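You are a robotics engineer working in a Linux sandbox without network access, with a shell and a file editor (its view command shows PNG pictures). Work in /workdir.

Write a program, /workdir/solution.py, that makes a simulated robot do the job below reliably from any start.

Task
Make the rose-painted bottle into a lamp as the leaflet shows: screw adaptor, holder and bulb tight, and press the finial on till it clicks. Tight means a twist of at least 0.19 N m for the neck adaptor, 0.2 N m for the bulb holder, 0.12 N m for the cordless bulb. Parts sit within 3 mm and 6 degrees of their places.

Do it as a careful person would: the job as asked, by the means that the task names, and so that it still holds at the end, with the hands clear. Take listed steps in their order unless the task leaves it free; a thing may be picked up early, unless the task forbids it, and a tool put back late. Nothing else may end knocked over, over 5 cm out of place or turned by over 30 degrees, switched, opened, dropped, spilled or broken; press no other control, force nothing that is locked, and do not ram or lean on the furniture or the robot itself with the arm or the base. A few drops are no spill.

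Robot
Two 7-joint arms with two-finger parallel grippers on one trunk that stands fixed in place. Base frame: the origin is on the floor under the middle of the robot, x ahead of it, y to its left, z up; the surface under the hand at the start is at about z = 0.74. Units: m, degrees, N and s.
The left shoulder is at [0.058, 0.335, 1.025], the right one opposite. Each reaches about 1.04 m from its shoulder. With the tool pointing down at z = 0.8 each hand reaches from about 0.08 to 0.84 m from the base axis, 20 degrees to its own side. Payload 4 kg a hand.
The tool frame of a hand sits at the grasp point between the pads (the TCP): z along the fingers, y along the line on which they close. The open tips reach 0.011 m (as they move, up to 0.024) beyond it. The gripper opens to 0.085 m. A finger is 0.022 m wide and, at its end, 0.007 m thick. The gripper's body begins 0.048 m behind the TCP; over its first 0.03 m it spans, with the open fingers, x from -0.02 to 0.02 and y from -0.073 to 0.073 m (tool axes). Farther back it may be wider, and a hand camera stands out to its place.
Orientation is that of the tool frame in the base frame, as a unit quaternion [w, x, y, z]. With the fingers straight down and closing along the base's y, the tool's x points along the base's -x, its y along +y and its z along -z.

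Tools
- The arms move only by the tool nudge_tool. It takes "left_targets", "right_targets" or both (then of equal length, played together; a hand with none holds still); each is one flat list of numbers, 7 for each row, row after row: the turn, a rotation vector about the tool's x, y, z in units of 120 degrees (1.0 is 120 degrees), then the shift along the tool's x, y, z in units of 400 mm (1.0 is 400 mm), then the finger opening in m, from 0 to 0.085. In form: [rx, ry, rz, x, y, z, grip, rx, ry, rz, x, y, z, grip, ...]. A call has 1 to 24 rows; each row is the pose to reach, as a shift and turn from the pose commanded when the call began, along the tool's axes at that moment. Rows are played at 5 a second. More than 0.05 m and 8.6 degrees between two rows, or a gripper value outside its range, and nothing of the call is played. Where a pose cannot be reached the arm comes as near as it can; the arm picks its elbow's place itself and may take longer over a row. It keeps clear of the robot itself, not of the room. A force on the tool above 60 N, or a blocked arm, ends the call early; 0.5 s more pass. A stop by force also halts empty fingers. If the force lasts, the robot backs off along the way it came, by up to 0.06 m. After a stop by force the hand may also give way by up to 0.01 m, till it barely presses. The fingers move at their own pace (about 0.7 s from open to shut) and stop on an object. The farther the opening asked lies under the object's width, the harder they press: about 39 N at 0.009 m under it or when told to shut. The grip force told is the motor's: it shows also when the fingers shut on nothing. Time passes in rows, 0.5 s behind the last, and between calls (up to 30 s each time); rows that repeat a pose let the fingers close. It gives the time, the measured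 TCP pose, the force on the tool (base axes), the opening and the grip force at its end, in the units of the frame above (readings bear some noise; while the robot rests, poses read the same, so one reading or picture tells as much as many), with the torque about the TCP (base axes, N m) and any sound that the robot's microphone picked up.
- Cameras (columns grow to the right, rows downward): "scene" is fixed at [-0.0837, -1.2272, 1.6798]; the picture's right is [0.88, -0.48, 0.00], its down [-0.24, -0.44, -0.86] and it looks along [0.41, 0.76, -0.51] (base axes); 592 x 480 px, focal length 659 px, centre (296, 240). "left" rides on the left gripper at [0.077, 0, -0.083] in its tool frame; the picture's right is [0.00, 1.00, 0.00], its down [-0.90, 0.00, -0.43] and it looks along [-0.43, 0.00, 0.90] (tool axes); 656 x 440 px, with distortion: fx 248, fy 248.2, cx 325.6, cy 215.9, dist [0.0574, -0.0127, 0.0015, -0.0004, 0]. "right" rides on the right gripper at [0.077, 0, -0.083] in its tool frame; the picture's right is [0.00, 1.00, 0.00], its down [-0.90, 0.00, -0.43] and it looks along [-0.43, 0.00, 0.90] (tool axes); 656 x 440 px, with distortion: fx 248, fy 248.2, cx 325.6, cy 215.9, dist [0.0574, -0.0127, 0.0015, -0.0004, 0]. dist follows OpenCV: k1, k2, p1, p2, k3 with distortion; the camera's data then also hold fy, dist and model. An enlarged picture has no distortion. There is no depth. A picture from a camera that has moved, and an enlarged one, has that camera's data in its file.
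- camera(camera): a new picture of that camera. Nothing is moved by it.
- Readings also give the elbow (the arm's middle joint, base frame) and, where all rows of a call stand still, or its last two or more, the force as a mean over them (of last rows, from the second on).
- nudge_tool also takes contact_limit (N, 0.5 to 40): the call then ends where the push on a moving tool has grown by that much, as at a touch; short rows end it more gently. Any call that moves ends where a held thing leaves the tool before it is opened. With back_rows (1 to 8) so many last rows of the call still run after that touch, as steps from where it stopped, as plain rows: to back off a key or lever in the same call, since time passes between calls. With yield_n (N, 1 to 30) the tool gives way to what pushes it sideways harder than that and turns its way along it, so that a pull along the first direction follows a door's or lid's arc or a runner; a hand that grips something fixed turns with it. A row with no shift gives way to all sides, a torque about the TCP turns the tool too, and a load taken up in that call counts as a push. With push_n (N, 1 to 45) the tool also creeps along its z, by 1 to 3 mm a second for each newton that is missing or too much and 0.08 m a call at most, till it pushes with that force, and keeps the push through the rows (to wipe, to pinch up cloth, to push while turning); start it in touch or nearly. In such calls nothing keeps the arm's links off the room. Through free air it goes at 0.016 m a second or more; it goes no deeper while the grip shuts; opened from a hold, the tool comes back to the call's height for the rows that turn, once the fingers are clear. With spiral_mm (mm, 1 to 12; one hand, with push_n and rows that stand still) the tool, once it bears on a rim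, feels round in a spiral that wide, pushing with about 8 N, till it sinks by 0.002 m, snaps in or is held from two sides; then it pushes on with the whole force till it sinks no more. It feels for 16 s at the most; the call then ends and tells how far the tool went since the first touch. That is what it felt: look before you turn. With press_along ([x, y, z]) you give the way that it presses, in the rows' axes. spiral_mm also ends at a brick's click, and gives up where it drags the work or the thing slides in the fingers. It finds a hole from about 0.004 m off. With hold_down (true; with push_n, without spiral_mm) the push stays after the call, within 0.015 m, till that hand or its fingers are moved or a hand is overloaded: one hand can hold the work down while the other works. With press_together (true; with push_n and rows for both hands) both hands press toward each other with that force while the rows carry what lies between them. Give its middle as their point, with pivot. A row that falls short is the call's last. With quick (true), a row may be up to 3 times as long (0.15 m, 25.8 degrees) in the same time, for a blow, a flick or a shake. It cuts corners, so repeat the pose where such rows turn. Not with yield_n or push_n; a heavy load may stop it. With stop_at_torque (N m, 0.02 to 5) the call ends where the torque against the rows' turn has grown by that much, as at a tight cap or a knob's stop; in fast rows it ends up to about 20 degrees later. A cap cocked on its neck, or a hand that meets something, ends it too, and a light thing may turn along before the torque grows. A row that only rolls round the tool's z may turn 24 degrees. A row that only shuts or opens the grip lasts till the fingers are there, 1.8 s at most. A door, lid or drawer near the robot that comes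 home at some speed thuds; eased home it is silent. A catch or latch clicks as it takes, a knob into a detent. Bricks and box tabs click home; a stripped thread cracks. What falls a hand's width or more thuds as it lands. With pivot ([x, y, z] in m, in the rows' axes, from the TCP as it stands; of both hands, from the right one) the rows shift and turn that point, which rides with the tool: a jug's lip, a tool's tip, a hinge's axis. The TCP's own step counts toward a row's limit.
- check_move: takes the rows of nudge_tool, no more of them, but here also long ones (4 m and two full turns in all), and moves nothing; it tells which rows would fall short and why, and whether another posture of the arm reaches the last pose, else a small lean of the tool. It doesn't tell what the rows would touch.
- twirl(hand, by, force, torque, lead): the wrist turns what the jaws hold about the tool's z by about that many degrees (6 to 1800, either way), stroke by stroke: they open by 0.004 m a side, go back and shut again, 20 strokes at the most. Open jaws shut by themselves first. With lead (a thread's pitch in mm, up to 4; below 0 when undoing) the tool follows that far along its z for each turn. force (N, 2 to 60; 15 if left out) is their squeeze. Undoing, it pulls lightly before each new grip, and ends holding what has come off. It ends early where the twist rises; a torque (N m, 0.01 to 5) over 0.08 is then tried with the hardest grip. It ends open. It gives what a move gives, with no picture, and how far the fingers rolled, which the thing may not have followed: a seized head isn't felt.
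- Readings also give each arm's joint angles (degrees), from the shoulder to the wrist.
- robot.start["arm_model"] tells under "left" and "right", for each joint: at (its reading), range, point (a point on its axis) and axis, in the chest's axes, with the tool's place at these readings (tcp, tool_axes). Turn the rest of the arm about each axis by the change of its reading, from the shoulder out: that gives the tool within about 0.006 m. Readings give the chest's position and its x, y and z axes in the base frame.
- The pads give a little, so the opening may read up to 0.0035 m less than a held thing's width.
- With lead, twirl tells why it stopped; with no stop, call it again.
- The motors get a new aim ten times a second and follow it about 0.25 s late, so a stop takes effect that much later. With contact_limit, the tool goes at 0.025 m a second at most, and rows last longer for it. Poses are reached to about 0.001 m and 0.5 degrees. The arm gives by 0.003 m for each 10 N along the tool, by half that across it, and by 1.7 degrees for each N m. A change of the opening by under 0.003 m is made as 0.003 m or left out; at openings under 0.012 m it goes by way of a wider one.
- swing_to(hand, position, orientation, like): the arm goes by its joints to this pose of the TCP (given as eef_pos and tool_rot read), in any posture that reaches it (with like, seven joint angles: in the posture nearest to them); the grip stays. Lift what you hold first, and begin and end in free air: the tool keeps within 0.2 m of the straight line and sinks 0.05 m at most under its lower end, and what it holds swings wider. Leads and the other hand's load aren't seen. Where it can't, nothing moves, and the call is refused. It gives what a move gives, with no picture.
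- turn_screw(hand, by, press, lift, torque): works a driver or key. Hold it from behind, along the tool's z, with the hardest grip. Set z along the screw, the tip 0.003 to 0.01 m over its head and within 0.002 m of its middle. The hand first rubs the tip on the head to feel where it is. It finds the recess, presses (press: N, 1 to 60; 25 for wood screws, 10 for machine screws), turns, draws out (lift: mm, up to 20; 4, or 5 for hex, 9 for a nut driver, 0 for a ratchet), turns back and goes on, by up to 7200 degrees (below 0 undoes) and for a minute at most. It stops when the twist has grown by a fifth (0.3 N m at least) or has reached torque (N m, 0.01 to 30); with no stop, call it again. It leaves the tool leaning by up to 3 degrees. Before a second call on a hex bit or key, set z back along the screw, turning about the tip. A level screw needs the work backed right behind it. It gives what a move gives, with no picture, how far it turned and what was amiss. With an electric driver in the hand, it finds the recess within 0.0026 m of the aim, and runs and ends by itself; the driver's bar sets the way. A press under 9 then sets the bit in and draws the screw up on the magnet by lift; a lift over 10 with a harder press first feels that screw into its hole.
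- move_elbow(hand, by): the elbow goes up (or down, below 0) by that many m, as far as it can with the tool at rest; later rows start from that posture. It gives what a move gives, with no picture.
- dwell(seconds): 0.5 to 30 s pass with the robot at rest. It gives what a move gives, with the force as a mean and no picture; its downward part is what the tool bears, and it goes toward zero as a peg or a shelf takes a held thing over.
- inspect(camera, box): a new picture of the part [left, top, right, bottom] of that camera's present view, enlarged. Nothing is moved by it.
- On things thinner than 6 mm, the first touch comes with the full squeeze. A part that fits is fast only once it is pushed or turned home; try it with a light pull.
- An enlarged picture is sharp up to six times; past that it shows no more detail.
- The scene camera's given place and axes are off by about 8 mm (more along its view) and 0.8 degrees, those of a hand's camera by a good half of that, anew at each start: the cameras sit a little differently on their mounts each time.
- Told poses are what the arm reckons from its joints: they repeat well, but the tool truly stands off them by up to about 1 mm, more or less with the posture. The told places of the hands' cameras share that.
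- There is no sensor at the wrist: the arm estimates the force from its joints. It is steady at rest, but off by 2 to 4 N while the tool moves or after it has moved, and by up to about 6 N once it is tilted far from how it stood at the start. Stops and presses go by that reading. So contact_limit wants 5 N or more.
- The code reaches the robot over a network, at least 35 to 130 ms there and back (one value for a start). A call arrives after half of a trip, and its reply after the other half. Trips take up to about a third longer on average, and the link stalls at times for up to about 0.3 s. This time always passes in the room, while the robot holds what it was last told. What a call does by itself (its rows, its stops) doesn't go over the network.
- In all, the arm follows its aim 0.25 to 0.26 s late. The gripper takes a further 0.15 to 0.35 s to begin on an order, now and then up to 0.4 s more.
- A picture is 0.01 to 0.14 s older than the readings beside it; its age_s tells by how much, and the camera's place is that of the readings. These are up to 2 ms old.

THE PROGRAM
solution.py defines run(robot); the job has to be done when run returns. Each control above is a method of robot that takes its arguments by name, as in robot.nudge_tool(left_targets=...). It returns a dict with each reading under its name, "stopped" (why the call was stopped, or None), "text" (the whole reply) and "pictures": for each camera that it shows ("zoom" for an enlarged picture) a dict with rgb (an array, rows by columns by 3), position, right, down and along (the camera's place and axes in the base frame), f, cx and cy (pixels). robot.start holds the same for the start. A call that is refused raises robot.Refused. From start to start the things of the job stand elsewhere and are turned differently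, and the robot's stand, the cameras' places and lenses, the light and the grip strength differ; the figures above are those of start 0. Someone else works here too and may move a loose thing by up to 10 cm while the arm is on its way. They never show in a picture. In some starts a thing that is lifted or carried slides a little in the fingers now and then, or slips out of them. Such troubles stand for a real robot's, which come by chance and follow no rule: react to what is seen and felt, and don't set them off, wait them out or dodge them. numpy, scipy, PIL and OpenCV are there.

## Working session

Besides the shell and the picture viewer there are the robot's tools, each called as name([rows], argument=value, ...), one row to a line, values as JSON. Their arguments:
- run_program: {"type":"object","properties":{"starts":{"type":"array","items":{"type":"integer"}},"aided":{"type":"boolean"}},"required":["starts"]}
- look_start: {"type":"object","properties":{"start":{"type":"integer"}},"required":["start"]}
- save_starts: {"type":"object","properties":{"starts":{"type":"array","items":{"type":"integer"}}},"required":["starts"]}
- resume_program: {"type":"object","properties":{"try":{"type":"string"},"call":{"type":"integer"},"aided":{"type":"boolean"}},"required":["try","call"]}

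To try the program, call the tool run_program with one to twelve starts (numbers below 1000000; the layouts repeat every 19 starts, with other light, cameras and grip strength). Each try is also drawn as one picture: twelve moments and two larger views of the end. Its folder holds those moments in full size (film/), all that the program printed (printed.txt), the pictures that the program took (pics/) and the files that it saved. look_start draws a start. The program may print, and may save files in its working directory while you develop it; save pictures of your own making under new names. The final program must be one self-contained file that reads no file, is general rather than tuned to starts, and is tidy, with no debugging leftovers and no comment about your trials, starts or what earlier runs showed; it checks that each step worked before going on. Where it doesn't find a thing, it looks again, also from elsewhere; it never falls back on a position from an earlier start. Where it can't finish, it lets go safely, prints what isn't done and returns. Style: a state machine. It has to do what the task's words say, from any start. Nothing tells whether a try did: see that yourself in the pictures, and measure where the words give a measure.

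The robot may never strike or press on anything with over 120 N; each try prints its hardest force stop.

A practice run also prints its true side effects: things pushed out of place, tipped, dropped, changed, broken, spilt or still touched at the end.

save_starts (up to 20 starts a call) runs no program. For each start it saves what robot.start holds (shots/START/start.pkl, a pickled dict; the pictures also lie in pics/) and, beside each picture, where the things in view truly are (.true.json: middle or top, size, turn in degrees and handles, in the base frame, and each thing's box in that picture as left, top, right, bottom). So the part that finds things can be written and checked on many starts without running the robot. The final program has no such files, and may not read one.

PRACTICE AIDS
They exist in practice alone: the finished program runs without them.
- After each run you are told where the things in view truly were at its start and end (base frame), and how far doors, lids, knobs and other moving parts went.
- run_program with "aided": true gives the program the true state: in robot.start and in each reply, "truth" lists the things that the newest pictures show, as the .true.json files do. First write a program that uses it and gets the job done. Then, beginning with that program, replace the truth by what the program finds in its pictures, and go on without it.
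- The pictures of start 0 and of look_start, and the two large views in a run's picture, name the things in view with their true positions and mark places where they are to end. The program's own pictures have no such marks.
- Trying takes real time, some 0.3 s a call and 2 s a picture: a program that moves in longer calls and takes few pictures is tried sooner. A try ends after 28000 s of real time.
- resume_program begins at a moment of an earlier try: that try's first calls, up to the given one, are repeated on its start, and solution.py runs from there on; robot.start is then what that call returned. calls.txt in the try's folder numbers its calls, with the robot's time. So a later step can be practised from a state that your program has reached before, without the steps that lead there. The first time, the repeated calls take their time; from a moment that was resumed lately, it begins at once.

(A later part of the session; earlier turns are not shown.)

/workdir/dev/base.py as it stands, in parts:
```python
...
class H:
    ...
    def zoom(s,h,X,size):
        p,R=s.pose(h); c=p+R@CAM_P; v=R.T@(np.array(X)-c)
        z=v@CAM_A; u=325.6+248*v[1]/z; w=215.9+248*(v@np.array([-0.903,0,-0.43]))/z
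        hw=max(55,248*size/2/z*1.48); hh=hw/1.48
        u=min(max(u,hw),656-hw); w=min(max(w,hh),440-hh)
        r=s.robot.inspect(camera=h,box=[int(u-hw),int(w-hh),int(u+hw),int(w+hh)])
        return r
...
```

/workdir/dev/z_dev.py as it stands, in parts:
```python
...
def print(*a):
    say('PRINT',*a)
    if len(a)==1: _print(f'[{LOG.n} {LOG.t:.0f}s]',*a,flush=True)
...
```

```bash
cd /workdir; cat dev/prof.py | head -60; python - <<'E'
import cv2,glob,numpy as np
fs=sorted(glob.glob('/workdir/runs/034_start2/pics/*zoom.png')); print(len(fs),fs[:2])
ims=[cv2.imread(f) for f in ['/workdir/runs/034_start2/o0406_bulb_holder.jpg','/workdir/runs/034_start2/o0467_bulb_holder.jpg']]
im=np.hstack([i[:,:656] for i in ims]); cv2.imwrite('/workdir/view/a.png',cv2.resize(im,None,fx=1.15,fy=1.15,interpolation=cv2.INTER_CUBIC))
E
```

```text
exec(open('/workdir/dev/off.py').read())
FIX={'right':fixT([-5.3,9.3,-0.7,-1.6,4.3,-6.0]),'left':fixT([0.9,-5.1,2.1,-3.5,1.0,-0.8])}
def V(n):
    p=loadpic(f'/workdir/runs/005_start0/pics/{n:03d}_zoom'); h='right' if n<44 else 'left'
    return View(p,told(p)@FIX[h])
def shape(make,x0,T,views,free=None,slack=(.01,.01,.01),tilt=(1e-3,1e-3,1e-3),it=7,reach=2,lam=1.0):
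    """joint fit of pose and shape"""
    x=np.array(x0,float); free=list(range(len(x))) if free is None else free
    f=fit(placed(make(x),np.eye(4)),T,views,slack,tilt,reach=4*MM,passes=12); T=f.pose; C0=[v.camera.copy() for v in views]; D=np.zeros((len(views),3))
    for k in range(it):
        rows=[]
        body=make(x)
        for iv,v in enumerate(views):
            v.camera=shifted(C0[iv],-D[iv])
            eye=apply(inv(T),v.camera[:3,3])
            pts,nrm,rim=contour(placed(body,T),v,[],600)
            px=v.project(pts); loc=apply(inv(v.camera),pts); sc=v.f/loc[:,2]
            w=np.maximum(1.2,(reach*0.5**k)*MM*sc)
            off,st=find_edges(v,px,nrm,w)
            lever=np.c_[nrm,-(nrm*loc[:,:2]).sum(1)/loc[:,2]]@v.camera[:3,:3].T*sc[:,None]
            # nearest corner displacement
            J=[]
            L=apply(inv(T),pts)
            def allc(b):
                out=[]
                for s in b:
                    if hasattr(s,'corners'):
                        c=s.corners; t=np.linspace(0,1,25)[:-1,None,None,None]
                        out.append((c+(np.roll(c,-1,0)-c)*t).reshape(-1,3)); out.append((c+(np.roll(c,-1,1)-c)*(t if s.square else t[::8])).reshape(-1,3))
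                    else:
                        for kk,si,sj in itertools.product(range(3),(0,1),(0,1)):
                            a=s.low.copy(); a[(kk+1)%3]=(s.low,s.high)[si][(kk+1)%3]; a[(kk+2)%3]=(s.low,s.high)[sj][(kk+2)%3]; b_=a.copy(); b_[kk]=s.high[kk]
                            out.append(a+(b_-a)*np.linspace(0,1,40)[:,None])
                return np.concatenate(out)
            from scipy.spatial import cKDTree
            C=allc(body); idx=cKDTree(C).query(L)[1]
            for j in free:
                y=x.copy(); y[j]+=0.01
                d=(allc(make(y))-C)[idx]/0.01
                J.append(((d@T[:3,:3].T)*lever).sum(1))
            rows.append(np.c_[lever,np.cross(pts-T[:3,3],lever),np.array(J).T,np.kron(np.eye(len(views))[iv],lever),off,st,w,sc])
        rows=np.concatenate(rows); J=rows[:,:-4]; off,st,w,sc=rows[:,-4:].T
        prior=np.diag(1/np.r_[np.broadcast_to(slack,3),np.radians(np.broadcast_to(tilt,3)),np.ones(len(free))*lam,np.full(D.size,0.0005)]**2); dr=np.r_[np.zeros(6),(x-x0)[free],D.ravel()]
        step=np.zeros(J.shape[1])
        for s in (1,0.7,0.5):
            W=st/(1+((off-J@step)/(s*w))**2)**2/4
            H=J.T@(J*W[:,None])+prior; step=np.linalg.solve(H,J.T@(W*off)-prior@dr)
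        T=shifted(turned(T,rot(step[3:6],np.degrees(norm(step[3:6]))),T[:3,3]),step[:3]); x[free]+=step[6:6+len(free)]; D+=step[6+len(free):].reshape(-1,3)
    print('x',x.round(2).tolist(),'sd',np.sqrt(np.diag(np.linalg.inv(H)))[6:6+len(free)].round(2).tolist())
    print('T',T[:3,3],T[:3,2],'score',round(f.score,2),'D',(D*1e3).round(1).tolist())
    return x,T,[overlay(v,placed(make(x),T),gamma=0.7) for v in views]
139 ['/workdir/runs/034_start2/pics/004_zoom.png', '/workdir/runs/034_start2/pics/005_zoom.png']
```

View /workdir/view/a.png

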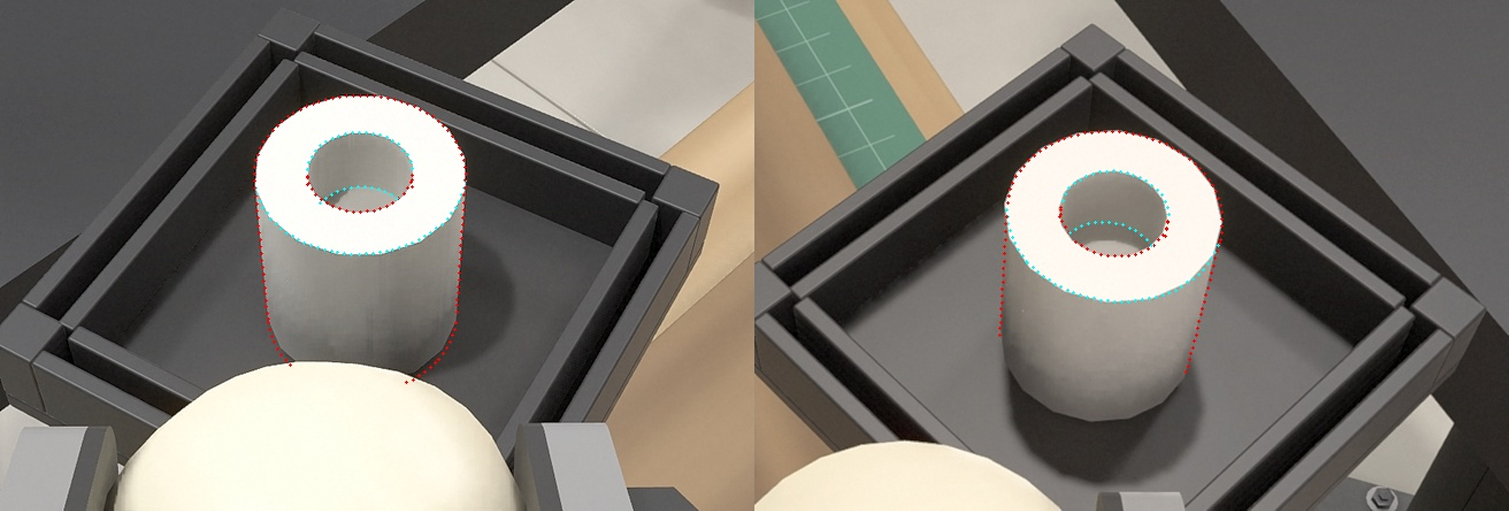

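```bash
cd /workdir; wc -l src/*.py dev/*.py
```

```text
   133 src/a_math.py
   161 src/b_solids.py
   104 src/c_parts.py
   196 src/d_vision.py
   162 src/e_find.py
    70 src/f_chain.py
    75 src/g_world.py
   316 src/h_arm.py
   137 src/i_plan.py
   533 src/j_job.py
    33 dev/ba_all.py
    36 dev/ba_off.py
    46 dev/base.py
    14 dev/build.py
    38 dev/c1.py
    60 dev/c2.py
    34 dev/col.py
    22 dev/e1.py
    30 dev/e2.py
    20 dev/e3.py
    10 dev/exp.py
     6 dev/f1.py
    21 dev/f2.py
     9 dev/g1.py
    24 dev/h2.py
     9 dev/holds.py
     8 dev/k1.py
    89 dev/kin.py
    36 dev/m1.py
    25 dev/m2.py
    18 dev/m3.py
    16 dev/m4.py
    15 dev/m5.py
    19 dev/m6.py
    35 dev/mh.py
    10 dev/mont.py
    57 dev/off.py
    14 dev/p1.py
    12 dev/p2.py
    17 dev/p3.py
    20 dev/p4.py
    10 dev/p5.py
    22 dev/plan1.py
    51 dev/prof.py
    11 dev/r1.py
     8 dev/r2.py
     6 dev/r3.py
     9 dev/r4.py
     7 dev/r5.py
    28 dev/ref.py
     8 dev/t1.py
     6 dev/t2.py
     9 dev/t3.py
    11 dev/v.py
   135 dev/z_dev.py
  3011 total
```

```bash
cd /workdir; cat src/j_job.py
```

```text
# ---------------------------------------------------------------- the job

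class Step:
    """One step of the leaflet: a part, the kind it goes on, its seat there (mm), how far above the seat it begins to enter
    and comes to rest by itself (mm), the yaws it may have, and its thread if it has one."""

    def __init__(self, kind, on, seat, rise, rest=0.0, yaws=ROUND, thread=None, turn=0):
        self.kind, self.on, self.rise, self.rest, self.yaws, self.thread = kind, on, rise * MM, rest * MM, yaws, thread
        self.seat = pose(R=rot(UP, turn)) @ pose(np.array(seat) * MM)


Thread = collections.namedtuple('Thread', 'pitch twist grip')

STEPS = [
    Step(BOTTLE, FOOT, (0, 0, 12), 16),
    Step(ADAPTOR, BOTTLE, (0, 0, 137), 13, 6, thread=Thread(3.0, 0.34, Grip(ADAPTOR, (0, 0, 14), 35, 46, (3.5,), (0,), stand_off=0.075))),
    Step(DISH, ADAPTOR, (0, 0, 17), 63),
    Step(BLACK_BEAD, ADAPTOR, (0, 0, 25.5), 54.5),
    Step(WHITE_BEAD, ADAPTOR, (0, 0, 38.5), 41.5),
    Step(BLACK_BEAD, ADAPTOR, (0, 0, 51.5), 28.5),
    Step(BASE, ADAPTOR, (0, 0, 64.5), 15.5),
    Step(HOLDER, ADAPTOR, (0, 0, 68), 12, 6, thread=Thread(1.5, 0.34, Grip(HOLDER, (0, 0, 26), 30, 41, (8,), (0,)))),
    Step(BULB, HOLDER, (0, 0, 23), 11, 8, thread=Thread(2.8, 0.24, Grip(BULB, (0, 0, 35.3), 35, 46, (10,), (0,)))),
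    *(Step(PANEL, BASE, (36.15, 0, 3.5), 14.1, yaws=TWO_WAYS, turn=turn) for turn in SQUARE),
    Step(ROOF, BASE, (0, 0, 84.5), 7, yaws=SQUARE),
    Step(FINIAL, ROOF, (0, 0, 33), 8, 1),
]
# The tilts at which each kind may rest on the table, the usual one first.
RESTS = {FOOT: [0], BOTTLE: [0, 90], ROOF: [0, 155], BASE: [0, 180], ADAPTOR: [101, 0], DISH: [0], HOLDER: [0, 90, 180],
         BULB: [72, 0], WHITE_BEAD: [0, 90], BLACK_BEAD: [0, 90], FINIAL: [90, 0], PANEL: [90]}
SURVEY = [(0.42, 0.08), (0.66, 0.1), (0.64, 0.36), (0.4, 0.34)]
STEADY_GRIP = Grip(BOTTLE, (0, 0, 65), 58, 85, (20,), (75, 90), stand_off=0.07)
# The shut fingers wait 12 mm over the finial, with their tips or with their sides.
PRESS_GRIPS = [Grip(FINIAL, (0, 0, 38.2), 0, 0, (1,), (0,), stand_off=0.01), Grip(FINIAL, (0, 0, 48.2), 0, 0, (11,), (90,), stand_off=0.01)]
SHIFT_GRIPS = [Grip(FINIAL, (0, 0, 16), 20, 32, (8,), (tilt,)) for tilt in (0, 45, 70, 90)]
PATIENCE = 9
SEEN = 0.35


class Job:
    """The state machine. Each state is a method that returns the next one."""

    def __init__(self, robot):
        self.robot = robot
        self.world = World([step.kind for step in STEPS] + [FOOT])
        self.arms = [Arm(robot, name, self.world) for name in ('right', 'left')]
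        self.arms[0].other, self.arms[1].other = self.arms[::-1]
        self.arm, self.index, self.troubles, self.missing, self.tried = self.arms[0], 0, 0, None, []

    def run(self):
        state = self.survey
        while state:
            try:
                state = state()
            except (Trouble, self.robot.Refused, ValueError) as trouble:
                print(f'step {self.index + 1}: {trouble}')
                self.troubles += 1
                self.missing = trouble.part if isinstance(trouble, Lost) else self.missing
                state = self.recover if self.troubles < PATIENCE else self.give_up

    @property
    def step(self):
        return STEPS[self.index]

    @property
    def part(self):
        return self.world.parts[self.index]

    @property
    def mate(self):
        return self.first(self.step.on)

    def first(self, kind):
        return next(part for part in self.world.parts if part.kind is kind)

    def seats(self, above=2 * MM):
        """The poses that the part of this step may have, a little above where it comes to rest in the lamp."""
        seat = self.mate.pose @ self.step.seat @ along(self.step.rest + above)
        return np.array([seat @ pose(R=rot(UP, yaw)) for yaw in self.step.yaws])

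    # States

    def survey(self):
        """Calibrates the hand cameras, and finds board, parts and clutter."""
        world, views = self.world, []
        for arm in self.arms:
            arm.other.park()
            trust, own = 0, []
            for point in self.survey_points(arm):
                own.append(arm.overlook(point, 0.43))
                if trust < 0.88:
                    mount, hue, score = calibrate(arm.shoot((140, 205, 510, 440)), arm.opening)
                    if score > trust:
                        arm.mount, grey, trust = mount, hue, score
            arm.wood = wood_hue(own, grey)
            for view in own:
                view.camera, view.wood = view.own[0][1] @ arm.mount, arm.wood
            views += own
        board = find_board(views, (0.15, -0.65), (0.9, 0.65))
        if board.score < 0.55:
            raise Trouble('the rack with the panels is not to be seen')
        world.board = board.pose
        for part, slot in zip((part for part in world.parts if part.kind is PANEL), RACK):
            part.pose = world.board @ slot
        for least, kind in itertools.product((0.65, 0.42), RESTS):
            for part in world.parts:
                if part.kind is kind and part.pose is None:
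                    self.spot(part, views, RESTS[kind][:2 if kind is BOTTLE else 1], least)
        world.map_clutter(views)
        return self.pick

    def find(self):
        """Looks for a missing part, first round its last place and then all over the table."""
        part, views = self.missing, []
        if part.mounted:
            return self.find_lamp
        hint, part.pose = part.hint if part.pose is None else part.middle, None
        arms = sorted((arm for arm in self.arms if not arm.part), key=lambda arm: 0 if hint is None else -arm.side * hint[1])
        if hint is not None:
            views += self.look_round(arms[0], flat(hint) + TABLE * UP)
            self.spot(part, views, RESTS[part.kind], 0.55, hint)
        for arm in arms:
            if part.pose is None:
                arm.other.park()
                views += [arm.overlook(point, 0.4) for point in self.survey_points(arm)]
                self.spot(part, views, RESTS[part.kind], 0.55 if arm is not arms[-1] else 0.4)
        part.hint = hint
        if part.pose is None:
            raise Trouble(f'the {part.kind.name} is nowhere to be seen')
        self.world.map_clutter(views)
        self.missing = None
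        return self.recover

    def find_lamp(self):
        """Measures anew where the lamp stands, by its foot."""
        foot, arm = self.first(FOOT), self.arm.other if self.arm.part else self.arm
        views, loose = self.look_round(arm, foot.middle), World([])
        loose.board, loose.parts = self.world.board, [part for part in self.world.parts if not part.mounted]
        found = search(FOOT, views, loose, foot.middle - 0.22, foot.middle + 0.22, 0)
        if found.score > SEEN:
            self.world.relocate(foot, found.pose)
        self.missing = None
        return self.recover

    def pick(self):
        """Looks closely at the part of this step, takes it and lifts it."""
        part = self.part
        for needed in (self.mate, part):
            if needed.pose is None:
                raise Lost(needed)
        self.first(FOOT).mounted = True
        way = self.way(self.arms, 0.3)
        arm = self.arm = way.arm
        arm.other.park()
        for _ in range(3):
            arm.set_opening(way.grip.opening)
            planned = part.pose @ way.tool
            self.locate(arm, part, planned @ along(-STAND_OFF), way.q)
            way = self.way([arm], 2.0)
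            distance, turn = apart(planned, part.pose @ way.tool)
            if distance < 0.025 and turn < 25 and way.grip.opening == arm.asked:
                break
        tool = part.pose @ way.tool
        if turn >= 25:
            arm.travel(tool @ along(-STAND_OFF), way.q)
        arm.set_opening(way.grip.opening)
        self.tried.append(tool)
        arm.take(way.grip, tool)
        arm.part, arm.hold, part.pose = part, inv(arm.pose) @ part.pose, None
        self.lift(arm)
        self.check_hold(arm)
        return self.place

    def place(self):
        """Brings the part over its place, lines it up there and lowers it till it rests."""
        arm, part, step, mate = self.arm, self.part, self.step, self.mate
        q, cost = place_costs(arm, arm.grip, self.seats(5 * MM) @ inv(arm.hold), step.rise + HOVER, True, 0.3)
        if not np.isfinite(cost.min()):
            return self.set_down
        seat, planned = step.seat @ pose(R=rot(UP, step.yaws[cost.argmin()])), arm.hold

        def over(height, aside=np.zeros(3)):
            return shifted(mate.pose @ seat @ along(height) @ inv(arm.hold), aside)

        def height():
            return (inv(mate.pose @ seat) @ arm.pose @ arm.hold)[2, 3]

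        sight = self.sight_shade if part.kind is ROOF else self.sight_mate
        aim = sight(arm, over(step.rise + HOVER), q[cost.argmin()])
        arm.move(over(step.rise + HOVER, aim))
        self.check_hold(arm)
        distance, turn = apart(planned, arm.hold)
        if distance > 4 * MM or turn > 6:
            return self.place
        for aside in aim + self.pecks():
            arm.move(over(step.rise + 3 * MM, aside), within=0.25 * MM)
            arm.feel(over(step.rise - 4 * MM, aside), row=MM)
            print('entry', height() / MM, step.rise / MM, arm.force)
            if height() < max(step.rise - 2.5 * MM, step.rest + 4 * MM):
                break
            arm.move(over(step.rise + 4 * MM, aside))
        else:
            raise Trouble('it does not enter')
        if aim.any():
            arm.move(over(step.rise - 4 * MM, aside - aim))
        if height() > step.rest + 8 * MM:
            arm.feel(over(step.rest + 3 * MM, aside - aim))
        arm.feel(over(step.rest - 4 * MM, aside - aim), row=MM)
        print('rest', height() / MM, step.rest / MM, arm.force)
        if abs(height() - step.rest) > 4 * MM:
            raise Trouble('it does not go home')
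        part.pose, part.mounted = mate.pose @ seat @ along(step.rest), True
        arm.let_go()
        return self.fasten()

    def fasten(self):
        return self.screw if self.step.thread else self.press if self.part.kind is FINIAL else self.check

    def screw(self):
        """Takes the part from above and twirls it tight, while the other hand steadies the bottle."""
        part, (pitch, twist, grip) = self.part, self.step.thread
        way = self.reach_over([grip])
        arm = way.arm
        self.steady(arm.other)
        self.locate(arm, part, part.pose @ way.tool @ along(-0.025), way.q)
        arm.take(grip, part.pose @ way.tool)
        tight = False
        for _ in range(6):
            reply = arm.call('twirl', hand=arm.name, by=1080, force=25, torque=twist, lead=pitch)
            tight = 'twist' in (reply['stopped'] or '') and reply['fingers rolled'] < 45
            if tight:
                break
        arm.let_go()
        arm.other.let_go()
        if not tight:
            raise Trouble('it does not come tight')
        part.pose = self.mate.pose @ self.step.seat
        return self.check

    def press(self):
        """Presses the finial down with the shut fingertips, harder and harder, till it clicks."""
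        part, world = self.part, self.world
        if 'snap' not in world.sounds:
            way = self.reach_over(PRESS_GRIPS)
            arm = way.arm
            self.locate(arm, part, part.pose @ way.tool, way.q)
            over = part.pose @ way.tool
            arm.move(over, within=0.5 * MM)
            arm.feel(shifted(over, -0.02 * UP), row=2 * MM)
            for force in (12, 20, 28, 36, 45):
                if 'snap' not in world.sounds:
                    back = shifted(arm.pose, flat(over[:3, 3] - arm.pose[:3, 3]))
                    arm.play([back] * 10, arm.pose, push_n=force, press_along=(-UP @ over[:3, :3]).tolist())
                    print('press', force, (arm.pose[:3, 3] - over[:3, 3]) / MM, arm.force)
            arm.move(shifted(over, 0.01 * UP), row=0.005)
        if 'snap' not in world.sounds:
            raise Trouble('it does not click')
        part.pose = self.mate.pose @ self.step.seat
        return self.check

    def check(self):
        """Looks whether the part sits in its place."""
        part, arm = self.part, self.arm

        def seated(found):
            off = apply(inv(part.pose), found.pose[:3, 3])
            print('check', found.score, off / MM, angle(found.pose[:3, 2], UP))
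            return found.score > SEEN and norm(off[:2]) < 4 * MM and abs(off[2]) < 3 * MM and angle(found.pose[:3, 2], UP) < 6

        found = self.refit(part, [arm.look(apply(part.pose, part.kind.skin))])
        if not seated(found):
            found = self.refit(part, self.views(arm, part, arm.pose, arm.q))
            if not seated(found):
                part.mounted = False
                if found.score <= SEEN:
                    raise Lost(part)
                part.pose = found.pose
                raise Trouble('it does not sit in its place')
        if part.kind is FINIAL:
            return self.centre
        self.index, self.troubles, self.tried, self.world.sounds = self.index + 1, 0, [], ''
        return self.pick

    def centre(self):
        """The roof has play on the panels: shifts it by the finial till it sits square over the base."""
        arm, finial, roof, base = self.arm, self.part, self.mate, self.first(BASE)
        views = arm.side_views(np.concatenate([apply(part.pose, part.kind.skin) for part in (base, roof)]))
        self.adopt(base, self.refit(base, views))
        found = self.refit(roof, views)
        if found.score < SEEN:
            raise Lost(roof)
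        off, spin = flat(apply(found.pose, ROOF.middle) - roof.middle), bearing((found.pose @ inv(roof.pose))[:3, 0])
        print('roof off', off / MM, spin)
        if norm(off) < 1.5 * MM and abs(spin) < 3:
            return self.finish
        self.adopt(roof, found)
        way = self.reach_over(SHIFT_GRIPS)
        arm = way.arm
        self.locate(arm, roof, finial.pose @ way.tool @ along(-STAND_OFF), way.q)
        arm.take(way.grip, finial.pose @ way.tool)
        arm.move(shifted(turned(finial.pose @ way.tool, rot(UP, -spin), finial.middle), 0.5 * MM * UP - off), within=0.3 * MM, row=MM)
        arm.let_go()
        self.troubles += 1
        return self.centre if self.troubles < PATIENCE else self.give_up

    def set_down(self):
        """Stands the part on a free place of the board, to be taken anew."""
        arm, part = self.arm, self.arm.part
        rests = self.rests(arm.pose[:3, 3])
        q, cost = place_costs(arm, arm.grip, rests @ inv(arm.hold), LIFT, True, 0.3)
        if not np.isfinite(cost.min()):
            raise Trouble('no way to set it down')
        arm.travel(shifted(rests[cost.argmin()], LIFT * UP) @ inv(arm.hold), q[cost.argmin()])
        self.check_hold(arm)
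        arm.move(shifted(rests[cost.argmin()], 0.01 * UP) @ inv(arm.hold))
        arm.feel(shifted(arm.pose, -0.02 * UP), row=2 * MM)
        part.pose = arm.pose @ arm.hold
        arm.let_go()
        self.troubles += 1
        return self.pick if self.troubles < PATIENCE else self.give_up

    def recover(self):
        """Frees the hands, and decides where to go on."""
        if self.world.board is None:
            return self.survey
        for arm in (self.arm, self.arm.other):
            self.withdraw(arm)
        if self.missing:
            return self.find
        if self.arm.part:
            return self.place if self.troubles % 4 else self.set_down
        return self.fasten() if self.part.mounted else self.pick

    def give_up(self):
        """Puts down what is in the hand, and tells what is left."""
        for action in (lambda: self.withdraw(self.arm), lambda: self.withdraw(self.arm.other), lambda: self.arm.part and self.set_down()):
            with contextlib.suppress(Trouble, self.robot.Refused, ValueError):
                action()
        print('Not done:', ', '.join(step.kind.name for step in STEPS[self.index:]))
        return self.finish

    def finish(self):
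        for arm in self.arms:
            with contextlib.suppress(Trouble, self.robot.Refused):
                arm.park(0.34)

    # Looking

    def survey_points(self, arm):
        """Points of the table to look at; after a trouble they are other ones."""
        jitter = flat(arm.random.uniform(-0.06, 0.06, 3)) * (self.troubles > 0)
        return [np.array([x, y * arm.side, TABLE]) + jitter for x, y in SURVEY]

    def look_round(self, arm, point):
        """Wide views of the table round a point."""
        arm.other.park()
        views, first = [], arm.random.uniform(0, 120)
        for k in range(3):
            with contextlib.suppress(Trouble):
                views.append(arm.overlook(point + 0.07 * heading(first + 120 * k), 0.3))
        return views

    def spot(self, part, views, tilts, least, near=None):
        """Searches the views for a part, near a point or all over the table."""
        middle, reach = (self.world.board[:3, 3] + 0.045 * X, np.array([0.315, 0.58, 0])) if near is None else (near, 0.2)
        best = Fit(None, least - 0.03)
        for tilt in tilts:
            if views and best.score < 0.75:
                best = better(best, search(part.kind, views, self.world, middle - reach, middle + reach, tilt), 0.03)
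        part.pose = best.pose

    def views(self, arm, part, base, like, points=None):
        """Two close views of a part from near a tool pose."""
        others, views = self.world.body([part], part.middle), []
        if points is None:
            skin = part.kind.skin
            points = apply(part.pose, skin[skin[:, 2] > part.kind.height - 0.04] if part.mounted and arm.part else skin)
            points = points[clearance(others, points) > -MM]
        points = points[::1 + len(points) // 100]
        for tool in vantages(arm, base, like, points, others):
            arm.travel(tool, like)
            views.append(arm.look(points))
        return views

    def locate(self, arm, part, base, like):
        """Measures a part's pose anew."""
        self.adopt(part, self.refit(part, self.views(arm, part, base, like)))

    def adopt(self, part, found):
        if found.score < SEEN:
            raise Lost(part)
        self.world.relocate(part, found.pose)

    def refit(self, part, views):
        """The best fit of a part near its last pose."""
        kind, start, others = part.kind, part.pose, self.world.body([part], part.middle)
        if part.mounted:
            lean = 3 if kind in (PANEL, ROOF) else 0.4
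            slack, tilt, reach = 2 * MM, (lean, lean, 5), (6 * MM, 6 * MM, 6 * MM)
            starts = [start @ pose(R=rot(UP, yaw)) for yaw in (range(-42, 45, 6) if kind is BASE else [0])]
            starts += [start @ pose(R=rot(Y, a)) for a in (-3, 3) if kind is PANEL]
        else:
            slack, tilt, reach = 4 * MM, 12, (0.012, 0.012, 0)
            starts = [turned(start, rot(axis, a), part.middle) for axis in (X, Y, UP) for a in (-15, 15)] + [start]
        found = match(kind, [start], views, slack, tilt, 3 * MM, others)
        if found.score < 0.7:
            starts = [drawn(kind, T, views, grid(reach, 0.0015), others) for T in starts]
            found = better(found, match(kind, starts, views, slack, tilt, 2 * MM, others), 0.03)
        if not part.mounted and angle(found.pose[:3, 2], UP) < 6:
            upright = turned(found.pose, align(found.pose[:3, 2], UP), apply(found.pose, kind.middle))
            found = better(match(kind, [upright], views, slack, (0.05, 0.05, 5), MM, others), found, 0.04)
        return found

    def sight_mate(self, arm, base, like):
        """Measures the part that takes the held one; returns how far aside of the seat to aim."""
        self.locate(arm, self.mate, base, like)
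        return np.zeros(3)

    def sight_shade(self, arm, base, like):
        """Measures the lamp by its bulb and its leaning panels; returns how far aside of the seat their opening is best entered."""
        bulb, panels = self.first(BULB), [part for part in self.world.parts if part.kind is PANEL]
        rims = [apply(panel.pose, PANEL.skin[PANEL.skin[:, 2] > 0.08]) for panel in panels]
        views = self.views(arm, bulb, base, like, np.concatenate(rims + [apply(bulb.pose, BULB.skin[BULB.skin[:, 2] > 0.035])]))
        self.adopt(bulb, self.refit(bulb, views))
        lean, errors = np.zeros(3), []
        for panel in panels:
            found, out = self.refit(panel, views), panel.pose[:3, 0]
            if found.score > SEEN:
                top = apply(found.pose, 2 * PANEL.middle) - apply(panel.pose, 2 * PANEL.middle)
                lean += out * (out @ top)
                errors.append((top[2], bearing((found.pose @ inv(panel.pose))[:3, 0])))
        print('shade', lean / MM, np.array(errors) * (1000, 1))
        higher, spin = np.median(errors or [(0, 0)], 0)
        self.world.relocate(self.mate, self.mate.pose @ pose(higher * UP, rot(UP, spin)))
        return lean / 4

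    def check_hold(self, arm):
        """Measures how the part lies in the hand; it may have slid between the pads."""
        if arm.dropped():
            raise Trouble('it slipped out of the hand')
        kind, views = arm.part.kind, [arm.look_at_load()]
        found = match(kind, [arm.hold], views, (1.5 * MM, MM, MM), (2, 6, 2), 2 * MM)
        if found.score < 0.8:
            pads = UP * (tip(arm.opening) - 5 * MM)
            starts = [drawn(kind, turned(arm.hold, rot(Y, a), pads), views, grid((0.009, 0, 0.009), 0.0015)) for a in range(-30, 31, 10)]
            found = better(found, match(kind, starts, views, (3 * MM, MM, 3 * MM), (2, 8, 2), 2 * MM), 0.06)
        if found.score < SEEN:
            raise Trouble('it is not seen in the hand')
        arm.hold = found.pose

    # Handling

    def rests(self, near):
        """Poses for the part of this step on free places of the board, or for a panel in the rack."""
        if self.part.kind is PANEL:
            spots, yaws = [self.world.board @ RACK[self.index % 4 - 1]], TWO_WAYS
        else:
            spots, yaws = map(pose, self.world.free_spots(near)), ROUND
        return np.array([spot @ pose(2 * MM * UP, rot(UP, yaw)) for spot in spots for yaw in yaws])

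    def way(self, arms, haste):
        """The best way to bring the part of this step to the lamp, or else to a free place on the way there."""
        way = best_way(arms, self.part, self.seats(), self.step.rise + HOVER, haste, self.tried)
        if way.arm is None and self.troubles:
            way = best_way(arms, self.part, self.rests(self.mate.middle), HOVER, haste, self.tried)
        if way.arm is None:
            raise Lost(self.part)
        return way

    def lift(self, arm):
        """Lifts the held part straight up, clear of the table or of its place in the lamp."""
        below = apply(inv(self.seats(0)[0]), (arm.pose @ arm.hold)[:3, 3])
        rise = self.step.rise + HOVER - self.step.rest - below[2] if norm(below[:2]) < 0.02 else LIFT
        arm.move(shifted(arm.pose, max(rise, 0) * UP), row=0.015)

    def pecks(self):
        """Shifts at which to try to enter a part; the more trouble it gave, the wider they are."""
        ring = [0.7 * MM * (1 + self.troubles % 4) * heading(a + 30 * self.troubles) for a in range(0, 360, 60)]
        return np.array([np.zeros(3)] + ring * (self.troubles > 0))

    def withdraw(self, arm):
        """Draws a hand back from what it touches, with its part if it still has it."""
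        if arm.dropped():
            part, T, seats = arm.part, arm.pose @ arm.hold, self.seats(0)
            arm.let_go()
            part.hint = T[:3, 3]
            if norm(flat(T[:3, 3] - seats[0, :3, 3])) < 5 * MM:
                part.pose, part.mounted = min(seats, key=lambda seat: apart(seat, T)[1]), True
            else:
                self.missing = part
        elif arm.part:
            if arm.room(apply(arm.pose @ arm.hold, arm.part.kind.skin), 0, False).min() < 5 * MM:
                self.lift(arm)
        elif arm.grip:
            arm.let_go()

    def reach_over(self, grips):
        """Brings the better hand before one of the grasps of this step's mounted part."""
        part, ways = self.part, []
        for arm, grip in itertools.product(self.arms, grips):
            tools = grip.choices[0][:, 0]
            q, cost = place_costs(arm, grip, part.pose @ tools, grip.stand_off - 0.02, haste=0.3, without=[part])
            sweep = (part.pose @ tools)[:, :3, :3] @ heading(75)
            cost = cost + (arm is not self.arm) + np.abs(q[:, 6]) / 200 - 0.4 * arm.side * sweep[:, 1]
            ways.append(Way(cost.min(), arm, grip, tools[cost.argmin()], q[cost.argmin()]))
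        way = min(ways, key=lambda way: way.cost)
        if not np.isfinite(way.cost):
            raise Trouble('no hand reaches over it')
        self.arm = way.arm
        way.arm.other.park()
        way.arm.set_opening(way.grip.opening)
        way.arm.travel(shifted(part.pose @ way.tool, way.grip.stand_off * UP), way.q)
        return way

    def steady(self, arm):
        """Holds the bottle from the side, so that it cannot turn or tip."""
        bottle, grip = self.first(BOTTLE), STEADY_GRIP
        tools = bottle.pose @ grip.choices[0].reshape(-1, 4, 4)
        q, cost = arm.postures(np.stack([tools @ along(-grip.stand_off), tools], 1))
        cost = cost + hand_cost(self.world, tools, grip, [bottle]) + np.tile(grip.choices[1], len(ROUND))
        cost = cost + 1.5 * (1 + arm.side * tools[:, 1, 2]) - 3 * tools[:, 2, 2]
        if not np.isfinite(cost.min()):
            raise Trouble('no way to steady the bottle')
        tool = tools[cost.argmin()]
        arm.set_opening(WIDE)
        found = self.refit(bottle, self.views(arm, bottle, tool @ along(-grip.stand_off), q[cost.argmin()]))
        if found.score < SEEN:
            raise Lost(bottle)
        arm.take(grip, shifted(tool, flat(apply(found.pose, grip.point) - apply(bottle.pose, grip.point))))


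def run(robot):
    Job(robot).run()
```

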